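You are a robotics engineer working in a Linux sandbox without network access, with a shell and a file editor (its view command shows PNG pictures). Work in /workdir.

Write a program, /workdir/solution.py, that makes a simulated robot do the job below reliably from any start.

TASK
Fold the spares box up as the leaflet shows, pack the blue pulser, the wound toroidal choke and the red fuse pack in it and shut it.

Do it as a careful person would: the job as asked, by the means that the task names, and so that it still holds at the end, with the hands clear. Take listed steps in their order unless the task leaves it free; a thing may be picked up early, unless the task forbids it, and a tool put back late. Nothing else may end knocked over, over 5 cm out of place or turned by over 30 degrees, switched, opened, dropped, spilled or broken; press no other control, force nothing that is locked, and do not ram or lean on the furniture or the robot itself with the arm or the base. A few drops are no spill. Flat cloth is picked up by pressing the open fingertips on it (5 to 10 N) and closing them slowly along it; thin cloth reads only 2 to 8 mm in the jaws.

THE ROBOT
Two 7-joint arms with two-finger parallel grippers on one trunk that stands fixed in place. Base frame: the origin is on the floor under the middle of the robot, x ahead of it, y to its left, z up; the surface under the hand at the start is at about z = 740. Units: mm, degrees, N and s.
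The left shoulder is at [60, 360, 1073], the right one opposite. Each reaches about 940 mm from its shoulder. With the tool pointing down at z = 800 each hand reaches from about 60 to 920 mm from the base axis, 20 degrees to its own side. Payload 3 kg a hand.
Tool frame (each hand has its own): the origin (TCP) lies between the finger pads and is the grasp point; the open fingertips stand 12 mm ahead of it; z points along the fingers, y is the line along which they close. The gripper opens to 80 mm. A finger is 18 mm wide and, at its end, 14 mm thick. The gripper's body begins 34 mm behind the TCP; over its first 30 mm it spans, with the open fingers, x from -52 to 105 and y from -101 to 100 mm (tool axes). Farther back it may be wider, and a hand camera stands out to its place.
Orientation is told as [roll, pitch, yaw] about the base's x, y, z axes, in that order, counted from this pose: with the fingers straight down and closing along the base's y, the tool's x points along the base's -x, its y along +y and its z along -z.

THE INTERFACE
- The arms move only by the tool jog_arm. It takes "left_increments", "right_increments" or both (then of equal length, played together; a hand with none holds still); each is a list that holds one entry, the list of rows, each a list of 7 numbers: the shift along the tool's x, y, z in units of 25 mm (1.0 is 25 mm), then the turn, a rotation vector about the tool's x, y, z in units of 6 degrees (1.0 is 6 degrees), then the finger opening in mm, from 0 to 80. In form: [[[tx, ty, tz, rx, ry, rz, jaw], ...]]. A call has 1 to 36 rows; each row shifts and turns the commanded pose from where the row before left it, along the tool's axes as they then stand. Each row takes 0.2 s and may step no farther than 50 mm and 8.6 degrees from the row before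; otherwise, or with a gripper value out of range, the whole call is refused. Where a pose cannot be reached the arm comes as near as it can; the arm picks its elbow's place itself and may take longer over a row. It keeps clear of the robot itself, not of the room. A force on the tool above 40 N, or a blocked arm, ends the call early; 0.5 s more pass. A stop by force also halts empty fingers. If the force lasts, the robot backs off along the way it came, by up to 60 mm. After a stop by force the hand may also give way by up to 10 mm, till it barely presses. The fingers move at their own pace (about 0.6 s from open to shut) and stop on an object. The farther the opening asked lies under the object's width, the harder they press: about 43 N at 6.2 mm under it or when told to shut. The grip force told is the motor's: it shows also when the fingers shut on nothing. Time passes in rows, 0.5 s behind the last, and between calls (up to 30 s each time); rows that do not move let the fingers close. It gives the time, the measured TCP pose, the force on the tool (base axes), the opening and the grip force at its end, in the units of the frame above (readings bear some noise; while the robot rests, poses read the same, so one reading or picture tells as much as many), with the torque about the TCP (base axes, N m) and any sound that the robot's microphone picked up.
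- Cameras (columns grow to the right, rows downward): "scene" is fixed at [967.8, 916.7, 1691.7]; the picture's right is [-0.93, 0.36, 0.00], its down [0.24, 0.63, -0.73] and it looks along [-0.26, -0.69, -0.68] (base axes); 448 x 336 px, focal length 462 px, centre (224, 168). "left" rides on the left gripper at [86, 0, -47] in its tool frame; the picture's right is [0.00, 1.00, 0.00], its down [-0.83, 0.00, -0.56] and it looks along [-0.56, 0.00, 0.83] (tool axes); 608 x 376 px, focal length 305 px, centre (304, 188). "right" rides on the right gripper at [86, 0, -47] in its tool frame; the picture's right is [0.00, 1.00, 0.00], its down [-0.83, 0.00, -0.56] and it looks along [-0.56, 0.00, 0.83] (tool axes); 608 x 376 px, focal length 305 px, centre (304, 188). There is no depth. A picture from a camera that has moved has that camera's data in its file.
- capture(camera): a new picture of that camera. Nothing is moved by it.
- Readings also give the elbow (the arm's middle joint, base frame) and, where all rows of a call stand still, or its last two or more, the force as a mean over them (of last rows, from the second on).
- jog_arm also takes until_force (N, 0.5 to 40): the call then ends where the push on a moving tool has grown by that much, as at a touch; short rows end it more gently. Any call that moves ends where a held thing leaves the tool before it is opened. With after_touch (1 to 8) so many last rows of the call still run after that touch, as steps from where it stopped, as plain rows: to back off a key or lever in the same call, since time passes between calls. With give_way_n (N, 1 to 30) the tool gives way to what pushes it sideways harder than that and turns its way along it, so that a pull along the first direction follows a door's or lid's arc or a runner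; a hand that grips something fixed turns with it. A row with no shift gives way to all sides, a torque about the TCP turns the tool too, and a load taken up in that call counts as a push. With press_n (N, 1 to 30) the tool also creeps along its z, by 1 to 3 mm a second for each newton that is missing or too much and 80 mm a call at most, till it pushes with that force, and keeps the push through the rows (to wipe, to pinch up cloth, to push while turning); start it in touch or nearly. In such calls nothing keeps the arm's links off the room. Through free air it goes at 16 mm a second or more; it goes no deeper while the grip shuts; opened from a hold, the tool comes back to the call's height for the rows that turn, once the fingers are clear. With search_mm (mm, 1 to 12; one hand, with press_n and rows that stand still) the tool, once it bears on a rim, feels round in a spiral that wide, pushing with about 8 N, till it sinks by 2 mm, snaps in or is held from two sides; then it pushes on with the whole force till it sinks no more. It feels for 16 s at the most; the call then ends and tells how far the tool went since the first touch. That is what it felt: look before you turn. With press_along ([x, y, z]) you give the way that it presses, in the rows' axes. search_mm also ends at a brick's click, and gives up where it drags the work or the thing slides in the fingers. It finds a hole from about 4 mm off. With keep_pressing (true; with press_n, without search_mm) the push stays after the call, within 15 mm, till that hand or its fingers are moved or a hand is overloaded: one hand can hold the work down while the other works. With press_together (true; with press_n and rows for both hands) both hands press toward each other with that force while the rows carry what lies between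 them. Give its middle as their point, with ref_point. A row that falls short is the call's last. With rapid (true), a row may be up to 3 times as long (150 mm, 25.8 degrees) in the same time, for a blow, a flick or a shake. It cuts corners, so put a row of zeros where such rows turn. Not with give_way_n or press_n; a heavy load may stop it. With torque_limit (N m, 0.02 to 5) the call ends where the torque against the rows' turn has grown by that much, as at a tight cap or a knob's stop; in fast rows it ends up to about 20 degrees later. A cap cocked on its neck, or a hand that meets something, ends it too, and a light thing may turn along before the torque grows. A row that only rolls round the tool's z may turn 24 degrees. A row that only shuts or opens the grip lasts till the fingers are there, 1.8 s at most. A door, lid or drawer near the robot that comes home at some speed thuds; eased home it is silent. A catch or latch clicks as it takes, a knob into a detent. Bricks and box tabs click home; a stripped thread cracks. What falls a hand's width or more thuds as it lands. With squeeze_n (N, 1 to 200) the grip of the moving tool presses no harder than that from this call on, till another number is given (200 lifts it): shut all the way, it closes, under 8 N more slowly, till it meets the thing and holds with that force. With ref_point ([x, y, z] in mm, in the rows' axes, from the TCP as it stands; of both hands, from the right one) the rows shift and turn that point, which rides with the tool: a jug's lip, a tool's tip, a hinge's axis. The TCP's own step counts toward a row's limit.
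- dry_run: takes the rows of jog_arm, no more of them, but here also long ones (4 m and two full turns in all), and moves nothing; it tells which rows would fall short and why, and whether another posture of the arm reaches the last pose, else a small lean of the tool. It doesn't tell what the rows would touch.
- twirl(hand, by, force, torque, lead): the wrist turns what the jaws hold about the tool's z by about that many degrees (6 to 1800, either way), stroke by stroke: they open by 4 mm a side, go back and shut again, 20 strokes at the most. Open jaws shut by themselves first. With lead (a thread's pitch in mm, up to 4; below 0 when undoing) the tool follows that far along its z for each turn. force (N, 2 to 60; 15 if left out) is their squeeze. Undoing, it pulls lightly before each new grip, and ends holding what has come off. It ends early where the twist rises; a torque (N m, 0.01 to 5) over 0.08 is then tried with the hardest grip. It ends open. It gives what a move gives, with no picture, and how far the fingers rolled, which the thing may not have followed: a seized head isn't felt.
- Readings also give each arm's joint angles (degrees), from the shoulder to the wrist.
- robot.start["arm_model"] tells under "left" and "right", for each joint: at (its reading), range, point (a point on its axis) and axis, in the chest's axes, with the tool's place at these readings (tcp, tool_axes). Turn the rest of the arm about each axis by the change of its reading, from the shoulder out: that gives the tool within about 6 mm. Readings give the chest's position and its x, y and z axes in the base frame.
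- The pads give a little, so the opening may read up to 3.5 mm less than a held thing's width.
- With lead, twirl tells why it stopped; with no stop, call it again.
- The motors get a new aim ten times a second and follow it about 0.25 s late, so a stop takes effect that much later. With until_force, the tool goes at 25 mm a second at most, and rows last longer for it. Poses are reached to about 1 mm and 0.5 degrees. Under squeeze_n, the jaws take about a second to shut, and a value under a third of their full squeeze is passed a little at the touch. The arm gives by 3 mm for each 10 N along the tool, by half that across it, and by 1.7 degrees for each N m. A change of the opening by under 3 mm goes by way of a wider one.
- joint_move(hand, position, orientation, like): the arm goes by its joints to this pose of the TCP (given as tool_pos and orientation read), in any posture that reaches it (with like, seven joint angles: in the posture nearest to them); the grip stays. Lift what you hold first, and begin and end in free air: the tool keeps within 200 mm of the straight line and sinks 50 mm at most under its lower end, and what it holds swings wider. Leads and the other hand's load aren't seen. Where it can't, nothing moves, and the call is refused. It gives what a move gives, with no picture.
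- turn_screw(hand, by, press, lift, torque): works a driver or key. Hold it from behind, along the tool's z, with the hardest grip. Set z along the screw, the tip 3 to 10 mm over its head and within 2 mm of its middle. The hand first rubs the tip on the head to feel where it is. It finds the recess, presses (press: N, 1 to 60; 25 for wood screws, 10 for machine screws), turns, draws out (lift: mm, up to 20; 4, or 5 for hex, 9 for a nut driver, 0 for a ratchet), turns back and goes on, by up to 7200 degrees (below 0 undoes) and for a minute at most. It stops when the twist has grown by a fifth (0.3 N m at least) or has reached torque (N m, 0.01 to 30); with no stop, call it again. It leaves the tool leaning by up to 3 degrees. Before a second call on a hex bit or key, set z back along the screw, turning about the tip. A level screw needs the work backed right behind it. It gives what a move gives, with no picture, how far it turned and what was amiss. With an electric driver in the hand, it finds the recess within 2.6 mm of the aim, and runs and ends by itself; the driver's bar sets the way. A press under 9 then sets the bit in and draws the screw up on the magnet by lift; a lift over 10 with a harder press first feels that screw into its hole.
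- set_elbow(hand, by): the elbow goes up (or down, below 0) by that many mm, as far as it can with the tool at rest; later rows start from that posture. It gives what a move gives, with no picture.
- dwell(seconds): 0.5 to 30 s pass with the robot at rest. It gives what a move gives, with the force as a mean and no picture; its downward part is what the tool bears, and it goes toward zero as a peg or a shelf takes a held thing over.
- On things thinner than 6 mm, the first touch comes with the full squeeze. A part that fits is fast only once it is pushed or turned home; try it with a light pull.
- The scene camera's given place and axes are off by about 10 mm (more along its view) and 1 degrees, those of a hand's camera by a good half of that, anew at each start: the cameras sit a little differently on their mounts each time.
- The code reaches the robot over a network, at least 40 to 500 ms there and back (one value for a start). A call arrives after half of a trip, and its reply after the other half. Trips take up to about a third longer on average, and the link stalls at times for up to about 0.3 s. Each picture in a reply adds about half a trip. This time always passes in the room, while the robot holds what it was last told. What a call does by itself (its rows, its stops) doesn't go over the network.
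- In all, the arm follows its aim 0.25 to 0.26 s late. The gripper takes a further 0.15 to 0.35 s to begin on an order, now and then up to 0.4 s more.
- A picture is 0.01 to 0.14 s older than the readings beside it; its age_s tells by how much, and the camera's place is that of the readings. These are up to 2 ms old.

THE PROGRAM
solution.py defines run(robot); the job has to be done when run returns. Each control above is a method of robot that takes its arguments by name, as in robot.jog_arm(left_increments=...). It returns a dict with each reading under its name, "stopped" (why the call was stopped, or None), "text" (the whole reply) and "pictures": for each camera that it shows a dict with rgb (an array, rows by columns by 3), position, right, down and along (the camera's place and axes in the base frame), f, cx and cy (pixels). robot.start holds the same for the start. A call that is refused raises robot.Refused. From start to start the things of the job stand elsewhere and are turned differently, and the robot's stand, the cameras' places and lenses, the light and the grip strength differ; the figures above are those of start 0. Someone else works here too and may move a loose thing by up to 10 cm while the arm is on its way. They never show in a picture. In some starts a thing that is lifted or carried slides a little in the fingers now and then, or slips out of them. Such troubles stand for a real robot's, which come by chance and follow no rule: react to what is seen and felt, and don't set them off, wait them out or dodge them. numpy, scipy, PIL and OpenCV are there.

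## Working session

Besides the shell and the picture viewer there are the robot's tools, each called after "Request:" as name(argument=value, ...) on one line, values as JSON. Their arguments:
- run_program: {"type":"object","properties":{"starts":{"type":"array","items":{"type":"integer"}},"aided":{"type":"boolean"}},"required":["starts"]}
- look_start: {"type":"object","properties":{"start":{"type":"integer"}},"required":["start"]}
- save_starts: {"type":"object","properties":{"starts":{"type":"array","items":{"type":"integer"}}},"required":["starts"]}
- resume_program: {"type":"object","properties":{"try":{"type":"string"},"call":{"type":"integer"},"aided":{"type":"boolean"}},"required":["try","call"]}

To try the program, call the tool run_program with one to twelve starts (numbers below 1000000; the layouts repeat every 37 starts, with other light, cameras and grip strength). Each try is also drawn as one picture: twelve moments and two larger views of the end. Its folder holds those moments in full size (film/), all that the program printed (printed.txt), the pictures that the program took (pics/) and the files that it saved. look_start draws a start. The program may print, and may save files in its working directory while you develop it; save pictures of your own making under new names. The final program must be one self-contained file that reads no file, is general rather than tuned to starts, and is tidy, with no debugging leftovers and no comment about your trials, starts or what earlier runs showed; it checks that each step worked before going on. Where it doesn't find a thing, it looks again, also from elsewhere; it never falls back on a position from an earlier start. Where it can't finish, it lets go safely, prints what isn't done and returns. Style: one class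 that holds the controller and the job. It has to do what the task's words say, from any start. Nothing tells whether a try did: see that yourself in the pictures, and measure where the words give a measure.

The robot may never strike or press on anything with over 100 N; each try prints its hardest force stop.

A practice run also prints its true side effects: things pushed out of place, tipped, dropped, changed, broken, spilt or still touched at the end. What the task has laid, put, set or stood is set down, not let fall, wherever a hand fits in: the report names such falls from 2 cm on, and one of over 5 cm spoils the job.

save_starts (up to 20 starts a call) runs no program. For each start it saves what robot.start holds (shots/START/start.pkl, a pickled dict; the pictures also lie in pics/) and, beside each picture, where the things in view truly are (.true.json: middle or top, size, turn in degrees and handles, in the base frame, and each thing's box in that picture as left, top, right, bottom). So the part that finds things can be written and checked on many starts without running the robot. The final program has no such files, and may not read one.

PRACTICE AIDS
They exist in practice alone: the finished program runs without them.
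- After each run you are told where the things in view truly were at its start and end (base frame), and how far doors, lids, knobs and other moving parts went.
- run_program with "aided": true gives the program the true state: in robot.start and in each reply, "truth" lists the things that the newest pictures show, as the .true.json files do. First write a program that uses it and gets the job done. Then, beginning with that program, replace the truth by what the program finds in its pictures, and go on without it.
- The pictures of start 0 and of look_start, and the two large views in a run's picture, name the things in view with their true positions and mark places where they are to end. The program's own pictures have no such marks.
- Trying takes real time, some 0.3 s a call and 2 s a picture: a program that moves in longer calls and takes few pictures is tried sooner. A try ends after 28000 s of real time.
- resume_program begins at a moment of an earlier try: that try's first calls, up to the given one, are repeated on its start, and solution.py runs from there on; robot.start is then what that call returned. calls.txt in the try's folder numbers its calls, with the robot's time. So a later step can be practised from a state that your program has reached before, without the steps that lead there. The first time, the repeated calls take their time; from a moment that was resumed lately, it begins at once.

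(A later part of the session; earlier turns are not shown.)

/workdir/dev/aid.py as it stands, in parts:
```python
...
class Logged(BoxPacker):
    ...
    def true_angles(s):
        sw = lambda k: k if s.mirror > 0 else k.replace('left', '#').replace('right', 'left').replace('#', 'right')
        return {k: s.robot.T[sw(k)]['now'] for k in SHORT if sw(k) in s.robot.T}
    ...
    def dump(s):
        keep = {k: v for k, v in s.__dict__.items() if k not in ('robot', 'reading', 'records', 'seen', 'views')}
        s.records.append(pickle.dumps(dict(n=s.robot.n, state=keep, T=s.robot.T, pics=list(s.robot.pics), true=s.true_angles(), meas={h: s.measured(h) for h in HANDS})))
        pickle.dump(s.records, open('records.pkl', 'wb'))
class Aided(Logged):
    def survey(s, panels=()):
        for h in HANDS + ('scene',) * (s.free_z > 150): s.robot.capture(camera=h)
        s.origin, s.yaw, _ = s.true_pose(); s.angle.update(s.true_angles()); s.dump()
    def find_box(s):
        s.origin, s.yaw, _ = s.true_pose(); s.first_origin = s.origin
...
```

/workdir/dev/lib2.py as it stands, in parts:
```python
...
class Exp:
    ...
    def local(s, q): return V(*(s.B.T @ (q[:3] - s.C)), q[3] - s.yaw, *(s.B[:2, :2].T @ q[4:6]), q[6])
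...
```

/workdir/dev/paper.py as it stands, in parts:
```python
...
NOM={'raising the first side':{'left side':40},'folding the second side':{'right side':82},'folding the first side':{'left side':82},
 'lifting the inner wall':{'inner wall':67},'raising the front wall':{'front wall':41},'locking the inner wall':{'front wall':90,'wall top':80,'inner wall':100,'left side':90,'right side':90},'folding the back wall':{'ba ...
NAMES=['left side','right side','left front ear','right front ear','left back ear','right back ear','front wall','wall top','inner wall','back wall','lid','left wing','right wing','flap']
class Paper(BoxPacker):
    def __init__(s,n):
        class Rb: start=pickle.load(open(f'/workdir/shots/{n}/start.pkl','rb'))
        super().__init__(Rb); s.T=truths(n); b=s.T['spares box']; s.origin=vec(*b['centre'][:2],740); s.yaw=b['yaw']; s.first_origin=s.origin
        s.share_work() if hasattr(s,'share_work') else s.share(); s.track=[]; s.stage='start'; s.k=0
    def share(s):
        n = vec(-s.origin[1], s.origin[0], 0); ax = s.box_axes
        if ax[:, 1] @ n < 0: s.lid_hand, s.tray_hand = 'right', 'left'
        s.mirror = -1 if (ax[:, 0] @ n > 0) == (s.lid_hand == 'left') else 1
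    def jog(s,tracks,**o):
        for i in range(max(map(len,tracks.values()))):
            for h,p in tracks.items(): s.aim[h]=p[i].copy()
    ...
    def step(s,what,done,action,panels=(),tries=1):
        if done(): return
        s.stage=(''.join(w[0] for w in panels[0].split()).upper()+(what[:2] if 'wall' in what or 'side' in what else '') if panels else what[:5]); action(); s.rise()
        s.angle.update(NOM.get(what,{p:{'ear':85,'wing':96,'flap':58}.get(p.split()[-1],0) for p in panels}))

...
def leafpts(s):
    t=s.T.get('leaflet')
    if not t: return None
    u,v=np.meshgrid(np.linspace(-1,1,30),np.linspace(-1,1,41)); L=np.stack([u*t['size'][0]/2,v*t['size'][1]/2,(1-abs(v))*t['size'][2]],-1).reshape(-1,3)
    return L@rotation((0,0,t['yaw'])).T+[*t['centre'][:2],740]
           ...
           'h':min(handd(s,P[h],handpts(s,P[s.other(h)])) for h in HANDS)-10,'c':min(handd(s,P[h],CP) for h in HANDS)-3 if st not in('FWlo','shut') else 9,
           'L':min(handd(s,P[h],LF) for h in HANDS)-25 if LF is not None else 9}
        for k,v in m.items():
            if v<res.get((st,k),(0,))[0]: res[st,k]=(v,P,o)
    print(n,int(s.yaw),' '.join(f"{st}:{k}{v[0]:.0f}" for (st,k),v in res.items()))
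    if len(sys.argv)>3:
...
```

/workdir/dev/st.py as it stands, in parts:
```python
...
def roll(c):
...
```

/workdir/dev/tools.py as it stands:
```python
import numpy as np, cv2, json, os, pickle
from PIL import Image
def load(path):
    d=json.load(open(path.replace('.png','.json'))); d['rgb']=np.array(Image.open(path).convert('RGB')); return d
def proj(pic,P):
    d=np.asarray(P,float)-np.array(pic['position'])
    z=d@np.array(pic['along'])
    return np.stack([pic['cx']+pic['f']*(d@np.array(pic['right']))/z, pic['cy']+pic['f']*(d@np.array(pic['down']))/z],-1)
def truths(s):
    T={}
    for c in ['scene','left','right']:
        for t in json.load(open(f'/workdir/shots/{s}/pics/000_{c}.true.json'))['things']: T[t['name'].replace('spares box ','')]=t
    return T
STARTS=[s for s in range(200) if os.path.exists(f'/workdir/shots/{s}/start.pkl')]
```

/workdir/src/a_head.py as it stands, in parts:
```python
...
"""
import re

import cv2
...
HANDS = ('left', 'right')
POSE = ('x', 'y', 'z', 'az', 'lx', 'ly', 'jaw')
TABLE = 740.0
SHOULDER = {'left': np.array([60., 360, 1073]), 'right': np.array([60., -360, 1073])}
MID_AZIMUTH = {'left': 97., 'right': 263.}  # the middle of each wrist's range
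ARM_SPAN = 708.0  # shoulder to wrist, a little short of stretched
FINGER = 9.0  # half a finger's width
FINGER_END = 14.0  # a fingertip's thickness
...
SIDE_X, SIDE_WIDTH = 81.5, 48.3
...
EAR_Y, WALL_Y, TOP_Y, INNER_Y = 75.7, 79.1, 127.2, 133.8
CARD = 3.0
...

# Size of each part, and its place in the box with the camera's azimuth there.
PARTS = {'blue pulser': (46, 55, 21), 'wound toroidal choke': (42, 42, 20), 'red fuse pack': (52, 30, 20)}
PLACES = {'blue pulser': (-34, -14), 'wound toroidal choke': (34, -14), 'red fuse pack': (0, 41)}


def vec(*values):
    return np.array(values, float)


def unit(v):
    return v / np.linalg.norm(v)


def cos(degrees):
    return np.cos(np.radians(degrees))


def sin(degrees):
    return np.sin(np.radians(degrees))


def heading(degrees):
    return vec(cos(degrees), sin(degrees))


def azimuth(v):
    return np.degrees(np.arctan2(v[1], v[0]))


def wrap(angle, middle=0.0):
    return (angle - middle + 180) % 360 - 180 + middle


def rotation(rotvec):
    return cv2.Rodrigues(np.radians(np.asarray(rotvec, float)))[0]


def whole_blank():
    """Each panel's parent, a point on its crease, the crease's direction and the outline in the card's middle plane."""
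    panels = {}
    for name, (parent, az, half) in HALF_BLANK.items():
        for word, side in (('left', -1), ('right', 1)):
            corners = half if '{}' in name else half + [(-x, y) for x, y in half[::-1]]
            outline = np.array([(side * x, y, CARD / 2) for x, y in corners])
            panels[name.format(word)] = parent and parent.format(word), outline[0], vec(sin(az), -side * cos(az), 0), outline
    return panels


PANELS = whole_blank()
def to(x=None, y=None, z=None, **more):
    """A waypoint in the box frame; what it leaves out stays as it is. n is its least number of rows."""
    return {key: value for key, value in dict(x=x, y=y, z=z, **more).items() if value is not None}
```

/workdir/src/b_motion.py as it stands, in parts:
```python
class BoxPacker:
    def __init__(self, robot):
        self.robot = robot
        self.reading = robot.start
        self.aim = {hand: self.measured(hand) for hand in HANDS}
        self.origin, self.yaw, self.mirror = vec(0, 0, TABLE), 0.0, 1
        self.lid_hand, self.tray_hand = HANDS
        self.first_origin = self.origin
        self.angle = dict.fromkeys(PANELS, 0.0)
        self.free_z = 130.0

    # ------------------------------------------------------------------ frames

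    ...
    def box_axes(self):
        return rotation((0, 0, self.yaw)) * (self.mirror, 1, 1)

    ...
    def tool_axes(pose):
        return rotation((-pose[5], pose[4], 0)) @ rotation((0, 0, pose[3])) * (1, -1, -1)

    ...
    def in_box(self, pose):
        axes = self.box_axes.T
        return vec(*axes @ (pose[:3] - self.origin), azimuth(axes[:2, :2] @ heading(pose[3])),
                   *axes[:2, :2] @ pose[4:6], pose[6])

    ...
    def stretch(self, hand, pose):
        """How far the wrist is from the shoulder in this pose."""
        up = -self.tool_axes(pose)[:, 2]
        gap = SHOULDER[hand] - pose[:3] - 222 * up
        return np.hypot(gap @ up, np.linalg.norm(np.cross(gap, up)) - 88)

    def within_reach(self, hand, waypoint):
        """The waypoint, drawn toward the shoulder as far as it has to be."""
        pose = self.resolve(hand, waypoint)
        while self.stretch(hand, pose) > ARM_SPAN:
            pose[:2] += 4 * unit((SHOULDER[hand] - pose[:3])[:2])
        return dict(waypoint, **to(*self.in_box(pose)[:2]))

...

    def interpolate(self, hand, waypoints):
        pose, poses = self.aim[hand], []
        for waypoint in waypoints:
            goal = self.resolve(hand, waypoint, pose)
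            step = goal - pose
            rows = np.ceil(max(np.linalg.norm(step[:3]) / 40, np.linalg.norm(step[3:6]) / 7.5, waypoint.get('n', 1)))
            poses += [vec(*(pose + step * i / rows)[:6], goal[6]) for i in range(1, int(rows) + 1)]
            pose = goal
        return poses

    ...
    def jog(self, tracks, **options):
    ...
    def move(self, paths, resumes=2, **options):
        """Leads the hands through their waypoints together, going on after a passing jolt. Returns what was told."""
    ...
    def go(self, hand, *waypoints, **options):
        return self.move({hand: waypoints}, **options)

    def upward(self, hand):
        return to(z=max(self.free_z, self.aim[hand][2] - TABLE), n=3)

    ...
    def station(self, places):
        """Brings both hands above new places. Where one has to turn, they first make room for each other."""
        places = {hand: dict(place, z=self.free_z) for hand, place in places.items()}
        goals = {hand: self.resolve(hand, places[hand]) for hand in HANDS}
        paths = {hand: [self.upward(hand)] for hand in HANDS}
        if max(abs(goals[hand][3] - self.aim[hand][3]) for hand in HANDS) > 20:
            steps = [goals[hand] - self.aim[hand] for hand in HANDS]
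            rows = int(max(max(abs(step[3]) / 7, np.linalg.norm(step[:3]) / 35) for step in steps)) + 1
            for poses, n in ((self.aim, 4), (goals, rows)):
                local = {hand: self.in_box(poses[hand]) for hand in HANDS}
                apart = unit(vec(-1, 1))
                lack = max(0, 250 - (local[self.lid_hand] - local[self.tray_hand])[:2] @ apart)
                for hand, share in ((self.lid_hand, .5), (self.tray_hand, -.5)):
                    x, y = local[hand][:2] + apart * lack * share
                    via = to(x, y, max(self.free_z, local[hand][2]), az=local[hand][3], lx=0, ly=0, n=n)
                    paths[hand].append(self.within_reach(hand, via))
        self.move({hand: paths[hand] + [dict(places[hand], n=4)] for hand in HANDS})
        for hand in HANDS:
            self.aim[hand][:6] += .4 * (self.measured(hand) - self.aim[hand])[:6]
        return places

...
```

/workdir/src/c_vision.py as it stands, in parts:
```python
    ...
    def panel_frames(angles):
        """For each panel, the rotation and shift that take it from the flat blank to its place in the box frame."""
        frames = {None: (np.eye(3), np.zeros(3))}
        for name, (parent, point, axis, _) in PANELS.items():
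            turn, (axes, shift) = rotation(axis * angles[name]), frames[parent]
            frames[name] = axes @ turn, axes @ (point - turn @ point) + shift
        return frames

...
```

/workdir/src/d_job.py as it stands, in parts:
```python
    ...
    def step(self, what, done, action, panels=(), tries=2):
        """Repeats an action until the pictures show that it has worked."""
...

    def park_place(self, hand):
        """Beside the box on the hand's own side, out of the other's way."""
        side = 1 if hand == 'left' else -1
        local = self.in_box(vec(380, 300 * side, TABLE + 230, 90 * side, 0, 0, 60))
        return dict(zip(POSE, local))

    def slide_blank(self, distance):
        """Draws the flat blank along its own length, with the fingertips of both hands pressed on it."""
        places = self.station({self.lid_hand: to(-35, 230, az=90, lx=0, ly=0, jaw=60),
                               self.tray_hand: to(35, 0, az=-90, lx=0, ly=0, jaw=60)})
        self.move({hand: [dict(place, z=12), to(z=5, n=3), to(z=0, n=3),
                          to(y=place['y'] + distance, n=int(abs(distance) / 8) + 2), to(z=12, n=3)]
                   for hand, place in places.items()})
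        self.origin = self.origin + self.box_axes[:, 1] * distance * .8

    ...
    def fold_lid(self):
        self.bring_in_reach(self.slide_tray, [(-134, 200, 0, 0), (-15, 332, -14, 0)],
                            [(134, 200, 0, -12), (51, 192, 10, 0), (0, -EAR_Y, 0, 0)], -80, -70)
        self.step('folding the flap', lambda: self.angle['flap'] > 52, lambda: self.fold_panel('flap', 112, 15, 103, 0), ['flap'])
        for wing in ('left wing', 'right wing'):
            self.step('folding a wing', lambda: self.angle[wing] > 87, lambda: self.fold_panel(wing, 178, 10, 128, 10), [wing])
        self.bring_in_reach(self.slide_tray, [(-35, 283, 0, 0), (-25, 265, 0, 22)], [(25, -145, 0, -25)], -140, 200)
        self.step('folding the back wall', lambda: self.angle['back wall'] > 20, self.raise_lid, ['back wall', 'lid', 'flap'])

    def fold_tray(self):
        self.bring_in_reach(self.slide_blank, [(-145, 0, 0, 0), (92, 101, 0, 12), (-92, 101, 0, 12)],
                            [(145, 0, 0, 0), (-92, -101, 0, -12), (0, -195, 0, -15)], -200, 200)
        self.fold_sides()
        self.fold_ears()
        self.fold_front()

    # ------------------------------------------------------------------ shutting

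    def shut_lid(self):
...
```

View /workdir/pics/a.png

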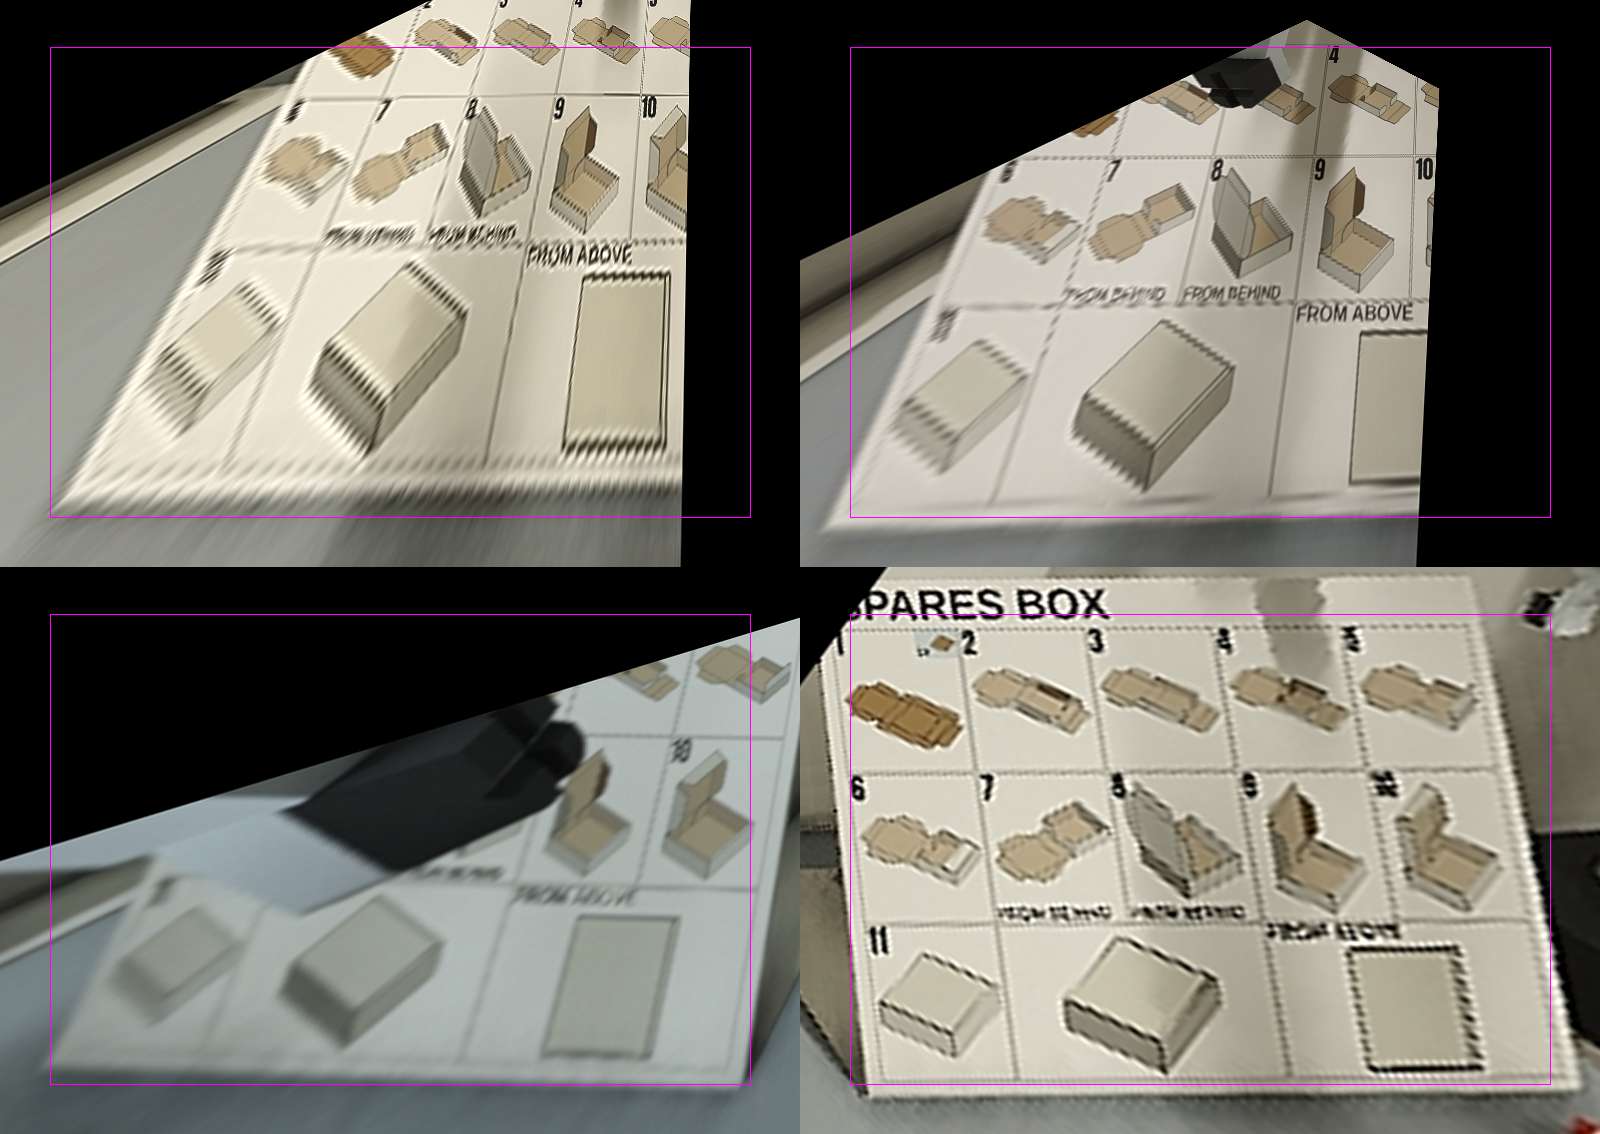

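```bash
cd /workdir && python3 - <<'E'
s=open('src/a_head.py').read()
a=s.index("# Size of each part"); b=s.index("def vec(")
s=s[:a]+'''# Size of each part, and its place in the box with the camera's azimuth there.
PARTS = {'blue pulser': (46, 55, 21), 'wound toroidal choke': (42, 42, 20), 'red fuse pack': (52, 30, 20)}
PLACES = {'blue pulser': (20, -28, -90), 'wound toroidal choke': (26, 40, -90), 'red fuse pack': (-39, 12, 180)}

# The leaflet's printed face, from the middle of its foot; it leans back toward +y.
LEAFLET = np.array([(-210, 0, 0), (210, 0, 0), (210, 134, 265), (-210, 134, 265)], float)

# The gripper's body, its camera and the wrist: spans in the tool's x and y and in height over the fingertips.
HAND_BOXES = [((-27, 27), (-100, 100), (46, 115)), ((-52, 105), (-25, 25), (52, 100)), ((-52, 52), (-52, 52), (115, 280))]


'''+s[b:]
s=s.replace('''def whole_blank():''','''def along_outline(corners, spacing):
    """Points along a closed outline, and the outline's direction at each."""
    points, directions = [], []
    for start, end in zip(corners, np.roll(corners, -1, 0)):
        count = int(np.linalg.norm(end - start) / spacing) + 1
        points += [start + (end - start) * (i + .5) / count for i in range(count)]
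        directions += [unit(end - start)] * count
    return np.array(points), np.array(directions)


def rectangle(centre, yaw, size, z):
    corners = np.array([(-1, -1, 0), (1, -1, 0), (1, 1, 0), (-1, 1, 0)]) * size / 2
    return corners @ rotation((0, 0, yaw)).T + (*centre[:2], z)


def whole_blank():''')
open('src/a_head.py','w').write(s)

s=open('src/b_motion.py').read()
s=s.replace('''        self.free_z = 130.0
''','''        self.free_z = 130.0
        self.parts, self.leaflet = {}, None
''')
open('src/b_motion.py','w').write(s)

s=open('src/d_job.py').read()
s=s.replace('''    # ------------------------------------------------------------------ shutting
''','''    # ------------------------------------------------------------------ packing

    def obstacles(self, part, back_wall):
        """Points on the box with its back wall at that angle, on the other parts and on the leaflet."""
        frames = self.panel_frames(dict(self.angle, **{'back wall': back_wall}))
        outlines = [(PANELS[name][3] @ frames[name][0].T + frames[name][1]) @ self.box_axes.T + self.origin for name in PANELS]
        outlines += [rectangle(centre, yaw, size, TABLE + size[2])
                     for name, (centre, yaw, size) in self.parts.items() if name != part]
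        if self.leaflet is not None:
            outlines += list(np.linspace(self.leaflet[:2], self.leaflet[:1:-1], 12))
        return np.concatenate([along_outline(outline, 15)[0] for outline in outlines])

    def clearance(self, hand, pose, points):
        """The least gap between these points and the hand or forearm."""
        axes, span = self.tool_axes(pose), pose[6] / 2 + FINGER_END
        boxes = np.array(HAND_BOXES + [((-FINGER, FINGER), (-span, span), (4, 46))])
        outside = abs(((points - pose[:3]) @ axes * (1, 1, -1))[:, None] - boxes.mean(2)) - np.ptp(boxes, axis=2) / 2
        gap = (np.linalg.norm(np.maximum(outside, 0), axis=2) + np.minimum(outside.max(2), 0)).min()
        top = pose[:3] - 222 * axes[:, 2]
        wrist = top + 88 * unit(axes[:, :2] @ axes[:, :2].T @ (SHOULDER[hand] - top))
        forearm = unit(SHOULDER[hand] - wrist)
        nearest = wrist + np.outer(np.clip((points - wrist) @ forearm, -50, 400), forearm)
        return min(gap, np.linalg.norm(points - nearest, axis=1).min() - 70)

    def plan_grasp(self, part, back_wall):
        """The least awkward grasp as (cost, hand, pose, width). A far part is taken with the wrist leaning back."""
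        centre, yaw, size = self.parts[part]
        points, options, best = self.obstacles(part, back_wall), [], None
        floor = CARD if max(abs(self.box_axes.T @ (centre - self.origin))[:2]) < SIDE_X else 0
        for hand in HANDS:
            for turn in range(0, 360, 15):
                skew, az = abs(wrap(4 * turn)) / 4, wrap(yaw + turn, MID_AZIMUTH[hand])
                width = size[0] * abs(sin(turn)) + size[1] * abs(cos(turn))
                for lean, short in ((0, 0), (-10, 0), (10, 0), (20, 0), (30, 0), (40, 0), (42, 10)):
                    tip = centre[:2] - short * heading(az)
                    pose = vec(*tip, TABLE + floor + max(4, 2 + FINGER * abs(sin(lean))), az, *(-lean * heading(az)),
                               min(80, width + 20))
                    twist = abs(az - MID_AZIMUTH[hand])
                    if self.stretch(hand, pose) < ARM_SPAN + 5 and twist < 150:
                        options.append((abs(lean) * .6 + skew * .7 + short + twist / 40 + 3 * (hand == 'left'), hand, pose, width))
        for cost, hand, pose, width in sorted(options, key=lambda option: option[0]):
            if best and cost > best[0]:
                break
            gap = min(self.clearance(hand, pose + vec(0, 0, up, 0, 0, 0, 0), points) for up in (0, 60))
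            cost += 3 * max(0, 8 - gap)
            if not best or cost < best[0]:
                best = cost, hand, pose, width
        if not best:
            raise RuntimeError(f'the {part} is out of reach')
        return best

    def pick(self, part):
        """Takes a part up, after a look from close by. Returns the hand, its lean and the part's width."""
        for _ in range(4):
            seen = self.parts[part][0]
            _, hand, pose, _ = self.plan_grasp(part, self.angle['back wall'])
            self.hover(hand, dict(zip(POSE, self.in_box(pose))), 90)
            self.locate(part, hand)
            if np.linalg.norm(self.parts[part][0] - seen) < 15:
                break
        _, chosen, pose, width = self.plan_grasp(part, self.angle['back wall'])
        grasp = dict(zip(POSE, self.in_box(pose)))
        if chosen != hand or np.linalg.norm((pose - self.aim[hand])[[0, 1, 3]]) > 30:
            self.hover(chosen, grasp, 90)
        self.go(chosen, dict(grasp, z=40, n=3), dict(grasp, n=4), resumes=0)
        self.go(chosen, to(jaw=0, n=4), to(z=grasp['z'] + 24, n=3), resumes=0)
        held = self.reading[chosen + '_width']
        if not min(self.parts[part][2][:2]) - 7 < held < width + 10:
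            self.go(chosen, dict(grasp, jaw=0, n=3), to(jaw=80, n=3))
            raise InterruptedError('the grasp missed')
        return chosen, -pose[4:6] @ heading(pose[3]), held

    def hover(self, hand, place, z):
        """Takes one hand over a place by a high way, and the other out of its way."""
        other, high = self.other(hand), to(z=max(self.free_z, 150), n=3)
        self.move({hand: [high], other: [self.upward(other), self.park_place(other)]})
        over_box = to(0, 0, az=place['az'], lx=0, ly=0, jaw=place['jaw'])
        self.go(hand, self.within_reach(hand, to(0, 0, lx=0, ly=0)), self.within_reach(hand, over_box),
                dict(place, z=max(z, self.free_z - 40), n=3), to(z=z, n=2))

    def set_down(self, hand, z, width):
        self.go(hand, to(z=z + 12, n=2), to(z=z, n=3), resumes=0)
        self.go(hand, to(jaw=min(80, width + 10), n=4), to(z=75, n=4))

    def fetch(self, part):
        """Brings a part that the raised lid would bar to the place where the box's side has lain."""
        side = np.sign(self.box_axes[:, 0] @ (self.parts[part][0] - self.origin))
        others = [centre for name, (centre, _, _) in self.parts.items() if name != part]
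        spots = [self.origin + self.box_axes @ (side * 122, y, 0) for y in range(-40, 71, 10)]
        spot = max(spots, key=lambda spot: min([np.linalg.norm(spot - other) for other in others] + [90])
                   - np.linalg.norm(spot - spots[7]) / 10)
        hand, lean, width = self.pick(part)
        z = self.place(hand)[2] - 24
        az = self.yaw + 90 * round((azimuth(spot - SHOULDER[hand]) - self.yaw) / 90)
        place = dict(zip(POSE, self.in_box(vec(*spot[:2], TABLE + 62, az, *(-lean * heading(az)), 0))))
        self.go(hand, to(z=62, n=2), dict(place, n=6), resumes=0)
        self.parts[part] = spot, *self.parts[part][1:]
        self.set_down(hand, z, width)

    def put_in(self, part):
        x, y, az = PLACES[part]
        hand, lean, width = self.pick(part)
        here = self.place(hand)
        beside = to(np.sign(here[0]) * max(abs(here[0]), 170), min(here[1], 0)) if here[1] > WALL_Y else {}
        self.go(hand, to(z=68 + abs(lean) / 2, n=2), self.within_reach(hand, dict(beside, z=68 + abs(lean) / 2)),
                to(x, -25, 68, lx=0, ly=0, n=4), to(az=az), to(y=y, n=2), resumes=0)
        self.parts[part] = self.origin + self.box_axes @ (x, y, 0), *self.parts[part][1:]
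        self.set_down(hand, 8 + 27 * abs(sin(lean)), width)

    def packed(self, part):
        centre, _, size = self.parts[part]
        return np.linalg.norm((self.box_axes.T @ (centre - self.origin))[:2] - PLACES[part][:2]) < 20 and size[2] < 44

    def pack(self):
        for part in PARTS:
            self.step(f'fetching the {part}', lambda: self.plan_grasp(part, 42)[0] < 24, lambda: self.fetch(part))
        self.step('folding the back wall', lambda: self.angle['back wall'] > 20, self.raise_lid, ['back wall', 'lid', 'flap'])
        for part in PARTS:
            self.step(f'packing the {part}', lambda: self.packed(part), lambda: self.put_in(part))

    # ------------------------------------------------------------------ shutting
''').replace('''        self.step('folding the back wall', lambda: self.angle['back wall'] > 20, self.raise_lid, ['back wall', 'lid', 'flap'])

    def fold_tray''','''
    def fold_tray''')
open('src/d_job.py','w').write(s)

s=open('dev/aid.py').read()
s=s.replace('''s.angle.update(s.true_angles()); s.dump()
''','''s.angle.update(s.true_angles()); s.true_parts(); s.dump()
    def true_parts(s):
        T = s.robot.T; s.parts = {k: (vec(*T[k]['centre'][:2], TABLE), T[k]['yaw'], PARTS[k]) for k in PARTS}; s.leaflet = None
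        if 'leaflet' in T: s.leaflet = (LEAFLET - (0, 96.5, 0)) @ rotation((0, 0, T['leaflet']['yaw'])).T + (*T['leaflet']['centre'][:2], TABLE)
    def locate(s, part, hand):
        s.robot.capture(camera=hand); s.true_parts(); s.dump()
''')
open('dev/aid.py','w').write(s)

s=open('dev/paper.py').read()
s=s.replace("s.track=[]; s.stage='start'; s.k=0","""s.track=[]; s.stage='start'; s.k=0
        T=s.T; s.parts = {k: (vec(*T[k]['centre'][:2], TABLE), T[k]['yaw'], PARTS[k]) for k in PARTS}; s.reading=dict(s.reading,left_width=45,right_width=45); s.notes=[]
        if 'leaflet' in T: s.leaflet = (LEAFLET - (0, 96.5, 0)) @ rotation((0, 0, T['leaflet']['yaw'])).T + (*T['leaflet']['centre'][:2], TABLE)
    def locate(s,part,h):
        c,h,p,w=s.plan_grasp(part,s.angle['back wall']); s.reading[h+'_width']=w; s.notes.append(f"{part[0]}{h[0].upper()}{np.hypot(*p[4:6]):.0f}/{c:.0f}"); s.cur=part
    def set_down(s,h,z,w):
        super().set_down(h,z,w); c,y,z=s.parts[s.cur]; s.parts[s.cur]=c,s.aim[h][3],z""")
s=s.replace("if panels else what[:5])","if panels else what[:4]+what.split()[2][0])").replace("{'back wall':35}","{'back wall':39}")
s=s.replace("""    t=s.T.get('leaflet')
    if not t: return None
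""","""    if s.leaflet is None: return None
    return np.concatenate([np.linspace(a,b,30) for a,b in np.linspace(s.leaflet[:2],s.leaflet[:1:-1],24)])
""")
s=s.replace("""for (st,k),v in res.items()))""","""for (st,k),v in res.items() if v[0]<-1),'|',*s.notes)""")
s=s.replace("""           'L':min(""","""           'f':min(np.linalg.norm(q[:24,None]-(CP if LF is None else np.r_[CP,LF]),axis=2).min() for q in (a,b))-70 if st!='shut' else 9,
           'L':min(""")
open('dev/paper.py','w').write(s)
E
dev/P 's.fold_tray(),s.fold_lid(),s.track.clear(),s.pack(),setattr(s,"stage","shut"),s.shut_lid()'
```

```text
0 -38 fetcb:c-9 | bL20/18 bR0/7 wR0/1 rR0/0
1 -91 packw:L-8 packw:a-50 packw:h-31 packr:L-21 | bR0/0 wL0/3 rR0/1
2 -43 fetcb:c-7 packw:L-23 packr:L-6 | bL20/17 bR0/7 wR0/2 rR0/1
3 -59 fetcb:c-18 packw:L-12 | bL40/31 bR0/6 wR10/19 rR0/0
4 -90 packr:L-21 | bR0/1 wR0/1 rR10/7
5 -66 packb:L-15 packr:L-2 | bR10/8 wR0/1 rR0/4
6 -58 fetcb:c-15 | bL30/24 bR0/6 wR0/0 rR0/1
8 -43 fetcb:c-18 packr:L-16 | bL40/30 bR0/7 wR0/3 rR0/2
9 -36 fetcb:c-15 packw:L-2 packr:L-16 | bL30/24 bR0/7 wL0/3 rR0/0
10 -86 packw:L-43 | bR0/1 wR0/1 rR0/0
11 -19  | bL20/28 wR10/7 rR20/14
12 -55  | bL10/19 bR0/6 wR0/1 rR0/0
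13 -77 packb:L-51 packw:L-11 packw:h-2 packr:L-38 | bR20/14 wL0/3 rR0/0
14 -71 packb:L-50 packw:L-3 packr:L-17 | bR10/8 wR0/1 rR10/6
15 -110 packb:L-6 packb:c-15 packr:L-15 | bR0/1 wR0/1 rR0/0
16 -69 fetcb:L-20 fetcb:c-14 | bR30/29 bR0/6 wR0/1 rL10/10
17 -24 fetcb:c-18 | bL40/30 bR0/7 wL0/4 rR0/1
18 -48  | bL0/3 wR0/1 rR0/1
19 -102 packb:c-26 packw:L-11 | bR30/20 wR10/6 rR0/0
20 -112 packb:c-23 packw:L-19 packr:L-24 | bR0/0 wR0/1 rR0/1
21 -72 packb:L-18 packr:L-11 | bR0/1 wR0/1 rR0/1
22 -65 packb:L-63 packb:f-38 packw:L-19 packr:L-23 | bR0/0 wR0/0 rR0/1
23 -70 packb:L-4 packw:c-2 packr:h-18 packr:a-3 | bR0/0 wR20/15 rL0/3
24 -62  | bL10/11 wR0/0 rR0/0
25 -80 packb:L-29 packw:L-8 packr:L-13 | bR0/1 wR0/1 rR0/3
26 -80 packb:L-48 packw:L-7 packr:L-7 | bR0/0 wR0/0 rR0/0
27 84 packr:L-11 | bR10/7 wL0/4 rR0/0
28 -75  | bR20/14 wR10/8 rR0/0
29 -15 fetcb:c-9 packb:L-6 packw:L-10 shut:L-2 | bL20/18 bR0/7 wR0/3 rR10/14
30 -77 fetcb:c-7 | bL20/17 bR0/6 wR0/1 rR0/0
31 -66 packb:L-50 packw:L-14 packr:L-11 | bR10/7 wR0/1 rR0/2
32 -16 BWfo:a-8 packw:L-1 packr:L-13 | bR0/8 wL0/8 rR10/6
33 -67 packb:L-46 packw:L-27 packr:a-27 packr:h-2 | bR10/7 wR0/0 rL0/4
34 -32  | bR0/2 wR20/15 rR0/1
35 68 packb:L-27 packw:L-32 packr:L-8 | bR0/6 wR0/0 rR0/4
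36 -45 fetcb:c-18 | bL40/36 bR0/7 wR0/0 rR0/0
44 -102 packb:c-29 packw:L-17 | bR30/20 wR10/9 rR0/1
```

```bash
cd /workdir && python3 - <<'E'
s=open('src/d_job.py').read()
a=s.index("    def clearance(self"); b=s.index("    # ------------------------------------------------------------------ shutting")
s=s[:a]+'''    def clearance(self, hand, pose, points):
        """The least gap between these points and the hand or forearm. Shut jaws are taken to hold a part."""
        axes, span = self.tool_axes(pose), pose[6] / 2 + FINGER_END
        fingers = ((-FINGER, FINGER), (-span, span), (4, 46)) if pose[6] else ((-32, 32), (-42, 42), (-4, 46))
        boxes = np.array(HAND_BOXES + [fingers])
        outside = abs(((points - pose[:3]) @ axes * (1, 1, -1))[:, None] - boxes.mean(2)) - np.ptp(boxes, axis=2) / 2
        gap = (np.linalg.norm(np.maximum(outside, 0), axis=2) + np.minimum(outside.max(2), 0)).min()
        top = pose[:3] - 222 * axes[:, 2]
        wrist = top + 88 * unit(axes[:, :2] @ axes[:, :2].T @ (SHOULDER[hand] - top))
        forearm = unit(SHOULDER[hand] - wrist)
        nearest = wrist + np.outer(np.clip((points - wrist) @ forearm, -50, 400), forearm)
        return min(gap, np.linalg.norm(points - nearest, axis=1).min() - 70)

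    def cheapest(self, options, points, room):
        """Of options (cost, hand, poses), the best once a lack of room around the poses is added to the cost."""
        best = np.inf, None, None
        for cost, hand, poses in sorted(options, key=lambda option: option[0]):
            total = cost
            for pose in poses:
                if total < best[0]:
                    total = max(total, cost + 3 * (room - self.clearance(hand, pose, points)))
            if total < best[0]:
                best = total, hand, poses
        return best

    def plan_grasp(self, part, back_wall):
        """The least awkward grasp as (cost, hand, pose). A far part is taken with the wrist leaning back."""
        centre, yaw, size = self.parts[part]
        options = []
        for hand, turn in itertools.product(HANDS, range(0, 360, 15)):
            skew, az = abs(wrap(4 * turn)) / 4, wrap(yaw + turn, MID_AZIMUTH[hand])
            jaw, twist = min(80, size[0] * abs(sin(turn)) + size[1] * abs(cos(turn)) + 20), abs(az - MID_AZIMUTH[hand])
            for lean, short in ((0, 0), (-10, 0), (10, 0), (20, 0), (30, 0), (40, 0), (42, 10)):
                tip = centre + vec(*-short * heading(az), max(4, 2 + FINGER * abs(sin(lean))))
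                pose = vec(*tip, az, *-lean * heading(az), jaw)
                if self.stretch(hand, pose) < ARM_SPAN + 5 and twist < 150:
                    cost = .6 * abs(lean) + .7 * skew + short + twist / 40 + 8 * (hand == 'left')
                    options.append((cost, hand, [pose + vec(0, 0, up, 0, 0, 0, 0) for up in (0, 50, 100)]))
        if not options:
            raise RuntimeError(f'reaching the {part}')
        cost, hand, poses = self.cheapest(options, self.obstacles(part, back_wall), 10)
        return cost, hand, poses[0]

    def plan_carry(self, part, back_wall, hand, grasp, x, y, az):
        """A low way from a grasp to over a place, as (cost, poses). The hand comes upright on the way."""
        start, options = self.in_box(grasp), []
        low = 68 + np.hypot(*start[4:6]) / 2
        for z, turn, (share_x, share_y), out in itertools.product(
                (low, 130, 200), (0, -40, 40, -80, 80), ((.5, .5), (0, .7), (0, .2), (.7, 0)), (0, -30, 30, 70)):
            via = start[:2] + (vec(x, y) - start[:2]) * (share_x, share_y) + (out * np.sign(start[0]), 0)
            pose, poses = vec(*grasp[:2], TABLE + z, *grasp[3:6], 0), []
            for waypoint in (to(*via, az=start[3] + turn, lx=start[4] / 2, ly=start[5] / 2), to(x, y, lx=0, ly=0), to(az=az)):
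                poses += self.interpolate(hand, [waypoint], pose)
                pose = poses[-1]
            if max(self.stretch(hand, pose) for pose in poses) < ARM_SPAN + 5:
                options.append(((z - low) / 4 + len(poses) / 8 + abs(out) / 30, hand, poses))
        return self.cheapest(options, self.obstacles(part, back_wall), 12)[::2]

    def hover(self, hand, pose):
        """Takes one hand to over a pose by a high way, and the other out of its way."""
        place = dict(zip(POSE, self.in_box(pose)))
        if np.linalg.norm((pose - self.aim[hand])[[0, 1, 3]]) > 25:
            other, high = self.other(hand), self.within_reach(hand, dict(place, z=HIGH_Z))
            side = 1 if other == 'left' else -1
            parked = self.in_box(vec(330, 360 * side, TABLE + HIGH_Z + 40, 0, 0, 0, 0))
            self.move({hand: [self.within_reach(hand, to(z=HIGH_Z))],
                       other: [self.within_reach(other, to(z=parked[2])), to(*parked[:2], lx=0, ly=0)]})
            self.go(hand, high)
        self.go(hand, dict(place, z=80, n=3))

    def pick(self, part):
        """Grips a part, after a look from close by. Returns the hand and its pose."""
        _, hand, grasp = self.plan_grasp(part, self.angle['back wall'])
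        for _ in range(4):
            self.hover(hand, grasp)
            self.locate(part, hand)
            _, hand, grasp = self.plan_grasp(part, self.angle['back wall'])
            if np.linalg.norm((grasp - self.aim[hand])[[0, 1, 3]]) < 20:
                break
        self.hover(hand, grasp)
        self.go(hand, to(z=34, n=2), to(z=grasp[2] - TABLE, n=4), to(jaw=0, n=4), resumes=0)
        if not min(self.parts[part][2][:2]) - 7 < self.reading[hand + '_width'] < grasp[6] - 5:
            raise InterruptedError('the grasp missed')
        return hand, grasp

    def transfer(self, part, x, y, az, floor):
        """Carries a part to a place and sets it down with a light grip, in which it can settle flat."""
        try:
            hand, grasp = self.pick(part)
            width = self.reading[hand + '_width']
            _, poses = self.plan_carry(part, self.angle['back wall'], hand, grasp, x, y, az)
            way = [dict(zip(POSE, self.in_box(pose))) for pose in poses]
            self.go(hand, to(z=way[0]['z'], n=3), *way, to(z=floor + 12 + np.hypot(*grasp[4:6]) / 2, n=3), resumes=0)
            self.parts[part] = self.origin + self.box_axes @ (x, y, floor), *self.parts[part][1:]
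            self.go(hand, to(n=2), to(z=floor + 3.5, n=5), squeeze_n=8, resumes=0)
            self.go(hand, to(jaw=min(80, width + 10), n=4), to(z=75, n=4), squeeze_n=200)
        finally:
            self.let_go()
        self.locate(part, hand)

    def let_go(self):
        """Opens a hand that is still shut, after lowering what it holds until that touches down."""
        for hand in HANDS:
            if self.aim[hand][6] == 0:
                if self.reading[hand + '_width'] > 15:
                    self.jog({hand: self.interpolate(hand, [to(z=5, n=12)])}, until_force=3)
                self.go(hand, to(jaw=min(80, self.reading[hand + '_width'] + 16), n=4), squeeze_n=200)

    def barred_by_lid(self, part):
        def cost(back_wall):
            grasp_cost, hand, grasp = self.plan_grasp(part, back_wall)
            return grasp_cost + self.plan_carry(part, back_wall, hand, grasp, *PLACES[part])[0]

        return cost(42) > cost(self.angle['back wall']) + 18

    def fetch(self, part):
        """Brings a part to where the box's side has lain."""
        side = np.sign(self.box_axes[:, 0] @ sum(centre - self.origin for centre, _, _ in self.parts.values()))
        others = [centre for name, (centre, _, _) in self.parts.items() if name != part]

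        def room(y):
            spot = self.origin + self.box_axes @ (side * 124, y, 0)
            return min([np.linalg.norm(spot - other) for other in others] + [90]) - abs(y - 30) / 10

        self.transfer(part, side * 124, max(range(-40, 71, 10), key=room), 90 + 90 * side, 0)

    def packed(self, part):
        centre, _, size = self.parts[part]
        return np.linalg.norm((self.box_axes.T @ (centre - self.origin))[:2] - PLACES[part][:2]) < 20 and size[2] < 44

    def pack(self):
        for part in PARTS:
            self.step(f'fetching the {part}', lambda: not self.barred_by_lid(part), lambda: self.fetch(part))
        self.step('folding the back wall', lambda: self.angle['back wall'] > 20, self.raise_lid, ['back wall', 'lid', 'flap'])
        for part in PARTS:
            self.step(f'packing the {part}', lambda: self.packed(part), lambda: self.transfer(part, *PLACES[part], CARD))

'''+s[b:]
a=s.index("    def park_place("); b=s.index("    def slide_blank(")
s=s[:a]+s[b:]
open('src/d_job.py','w').write(s)

s=open('src/a_head.py').read()
s=s.replace("import re\n","import itertools\nimport re\n").replace("FINGER = 9.0","HIGH_Z = 260.0  # fingertips at this height keep the gripper above the leaflet\nFINGER = 9.0")
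open('src/a_head.py','w').write(s)

s=open('src/b_motion.py').read()
s=s.replace('''    def interpolate(self, hand, waypoints):
        pose, poses = self.aim[hand], []''','''    def interpolate(self, hand, waypoints, before=None):
        pose, poses = self.aim[hand] if before is None else before, []''')
s=s.replace('''        if max(abs(goals[hand][3] - self.aim[hand][3]) for hand in HANDS) > 20:
            steps = [goals[hand] - self.aim[hand] for hand in HANDS]
''','''        steps = [goals[hand] - self.aim[hand] for hand in HANDS]
        if any(abs(step[3]) > 20 or step[2] < -50 for step in steps):
''').replace("via = to(x, y, max(self.free_z, local[hand][2]), az","via = to(x, y, self.upward(hand)['z'], az")
open('src/b_motion.py','w').write(s)

s=open('dev/paper.py').read()
a=s.index("    def locate(s,part,h):"); b=s.index("    def share(s):")
s=s[:a]+'''    def locate(s,*a): pass
    def transfer(s,part,x,y,az,f):
        c,h,p=s.plan_grasp(part,s.angle['back wall']); s.reading[h+'_width']=p[6]-22; c2,w=s.plan_carry(part,s.angle['back wall'],h,p,x,y,az)
        s.notes.append(f"{part[0]}{h[0].upper()}{np.hypot(*p[4:6]):.0f}/{c:.0f}+{c2:.0f}"+(f"z{w[0][2]-740:.0f}" if w[0][2]>840 else '')+'*'*(f==0))
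        super().transfer(part,x,y,az,f); c,_,z=s.parts[part]; s.parts[part]=c,s.aim[h][3],z
'''+s[b:]
open('dev/paper.py','w').write(s)
E
time dev/P 's.fold_tray(),s.fold_lid(),s.track.clear(),s.pack(),setattr(s,"stage","shut"),s.shut_lid()'
```

```text
0 -38 packr:c-1 | bL20/23+4* bR10/7+2 wR0/1+1 rR0/0+3
1 -91 packw:h-19 packw:L-8 packr:L-15 packr:c-1 | bR0/0+2 wL0/8+2 rR0/1+2
2 -43 packr:L-6 packr:c-1 | bL20/22+3* bR10/7+2 wR0/3+2 rR0/1+2
3 -59 packw:L-12 packr:c-1 | bL40/36+3* bR10/7+2 wR10/19+4 rR0/0+3
4 -90 packr:L-21 packr:c-1 | bR0/1+2 wR0/1+2 rR10/12+4
5 -66 packr:L-2 packr:c-1 | bR10/8+2 wR0/1+2 rR0/4+1
6 -58 packr:c-1 | bL30/29+3* bR10/7+2 wR0/0+1 rR0/1+3
8 -43 packw:L-13 packr:L-8 packr:c-1 | bL40/35+3* bR10/7+2 wR0/3+2 rR0/2+1
9 -36 packb:L-5 packw:L-12 packr:L-16 packr:c-1 | bL30/29+3* bR10/8+2 wR10/7+1 rR0/0+3
10 -86 packw:L-17 packr:c-1 | bR0/1+2 wR0/1+19z130 rR0/0+4
11 -19 packr:c-1 | bL20/33+6 wR10/7+2 rR20/14+4
12 -55 packr:c-1 | bL10/38+15 wR0/1+1 rR0/0+2
13 -77 packb:L-24 packw:L-5 packr:c-1 | bR20/14+6 wL0/8+3 rR0/4+3
14 -71 packb:L-13 packr:L-17 packr:c-1 | bR10/8+3 wR0/1+2 rR10/9+3
15 -110 packb:L-6 packr:L-15 packr:c-1 | bR0/1+4 wR0/1+2 rR0/0+1
16 -69 packr:L-5 packr:c-1 | bR30/29+3 wR0/1+2 rR20/12+3
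17 -24 packr:c-1 | bL40/35+6 wR10/6+1 rR0/1+3
18 -48 packr:c-1 | bR10/6+1 wR0/1+2 rR0/1+2
19 -102 packw:L-11 packr:c-1 | bR30/20+6 wR10/6+16z130 rR0/0+1
20 -112 packw:L-19 packr:L-24 packr:c-1 | bR0/0+3* bR10/6+2 wR0/6+8 rR0/5+1
21 -72 packb:L-17 packr:L-11 packr:c-1 | bR0/1+2 wR0/1+1 rR0/1+4
22 -65 packb:L-8 packr:L-23 packr:c-1 | bR0/0+2 wR0/0+2 rR0/7+3
23 -70 packb:L-4 packr:c-1 | bR0/0+2 wR20/15+10 rL0/8+1
24 -62 packr:c-1 | bR20/15+4 wR0/0+2 rR0/0+3
25 -80 packr:L-13 packr:c-1 | bR0/1+3 wR0/1+3 rR0/3+1
26 -80 packb:L-16 packw:L-7 packr:L-7 packr:c-1 | bR0/0+7 wR0/0+2 rR0/0+3
27 84 packr:L-11 packr:c-1 | bR10/7+3 wL0/9+2 rR0/0+4
28 -75 packr:c-1 | bR20/14+4 wR10/10+3 rR0/0+3
29 -15 packw:L-13 packr:c-1 shut:L-2 | bL20/23+4* bR10/8+2 wR10/8+2 rR20/15+4
30 -77 packr:c-1 | bL20/22+2* bR10/6+2 wR0/1+2 rR0/0+3
31 -66 packb:L-14 packr:L-11 packr:c-1 | bR10/7+3 wR0/1+2 rR0/2+4
32 -16 BWfo:a-8 packr:L-13 packr:c-1 | wL0/9+2* bR10/9+2 wR10/8+2 rR10/6+2
33 -67 packr:L-13 packr:c-1 | bR10/7+3 wR0/0+2 rR10/6+3
34 -32 packr:c-1 | bR0/2+2 wR20/15+3 rR0/1+3
35 68 packb:L-13 packw:L-6 packr:L-8 packr:c-1 | bR10/7+2 wR0/0+2 rR0/6+6
36 -45 packr:c-1 | bL40/45+3* bR10/7+2 wR0/0+1 rR0/0+2
44 -102 packw:L-13 packr:c-1 | bR30/20+2* bR10/6+2 wR10/9+3 rR0/1+1
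real	2m12.080s
user	4m6.350s
sys	0m4.862s
```

```bash
cd /workdir && python3 dev/paper.py 's.fold_tray(),s.fold_lid(),s.track.clear(),s.pack()' 1,20 v; dev/mk 's.robot.capture(camera="scene"); s.survey(); s.pack(); print(s.parts); s.shut_lid(); s.rise(); s.survey(); s.robot.dwell(seconds=20); s.survey(); print(s.true_angles())' Aided 062 144
```

```text
1 -91 packw:h-19 packw:L-8 packr:L-15 packr:c-1 | bR0/0+2 wL0/8+2 rR0/1+2
   ('packb', 'L') 0 [-210.  371.    4.  178.    0.    0.    0.] [325. -81. 300. -90.   0.   0.  40.]
   ('packb', 'c') 0 [ 20. -28.   6. -90.   0.   0.   0.] [325. -81. 300. -90.   0.   0.  40.]
   ('packw', 'h') -19 [-395.  -68.  300.  -90.    0.    0.   63.] [-273.   47.  260.  -14.    0.    0.   62.]
   ('packw', 'L') -8 [-395.  -68.  300.  -90.    0.    0.   63.] [-273.   47.    4.  -14.    0.    0.   62.]
   ('packw', 'c') 0 [-395.  -68.  300.  -90.    0.    0.   63.] [ 26.  40.   6. -90.   0.   0.   0.]
   ('packr', 'L') -15 [-230.  241.    4. -152.    0.    0.    0.] [325. -81. 300. -90.   0.   0.  50.]
   ('packr', 'c') -1 [ -39.   12.    6. -180.    0.    0.    0.] [325. -81. 300. -90.   0.   0.  50.]
20 -112 packw:L-19 packr:L-24 packr:c-1 | bR0/0+3* bR10/6+2 wR0/6+8 rR0/5+1
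   ('packb', 'c') 0 [ 20. -28.   6. -90.   0.   0.   0.] [ 302. -237.  300.  -90.    0.    0.   40.]
   ('packw', 'L') -19 [-146.  221.    4. -172.    0.    0.   62.] [ 302. -237.  300.  -90.    0.    0.   40.]
   ('packw', 'c') 0 [ 26.  40.   6. -90.   0.   0.   0.] [ 302. -237.  300.  -90.    0.    0.   40.]
   ('packr', 'L') -24 [-198.   83.    4. -169.    0.    0.   50.] [ 302. -237.  300.  -90.    0.    0.   40.]
   ('packr', 'c') -1 [ -39.   12.    6. -180.    0.    0.    0.] [ 302. -237.  300.  -90.    0.    0.   40.]
```

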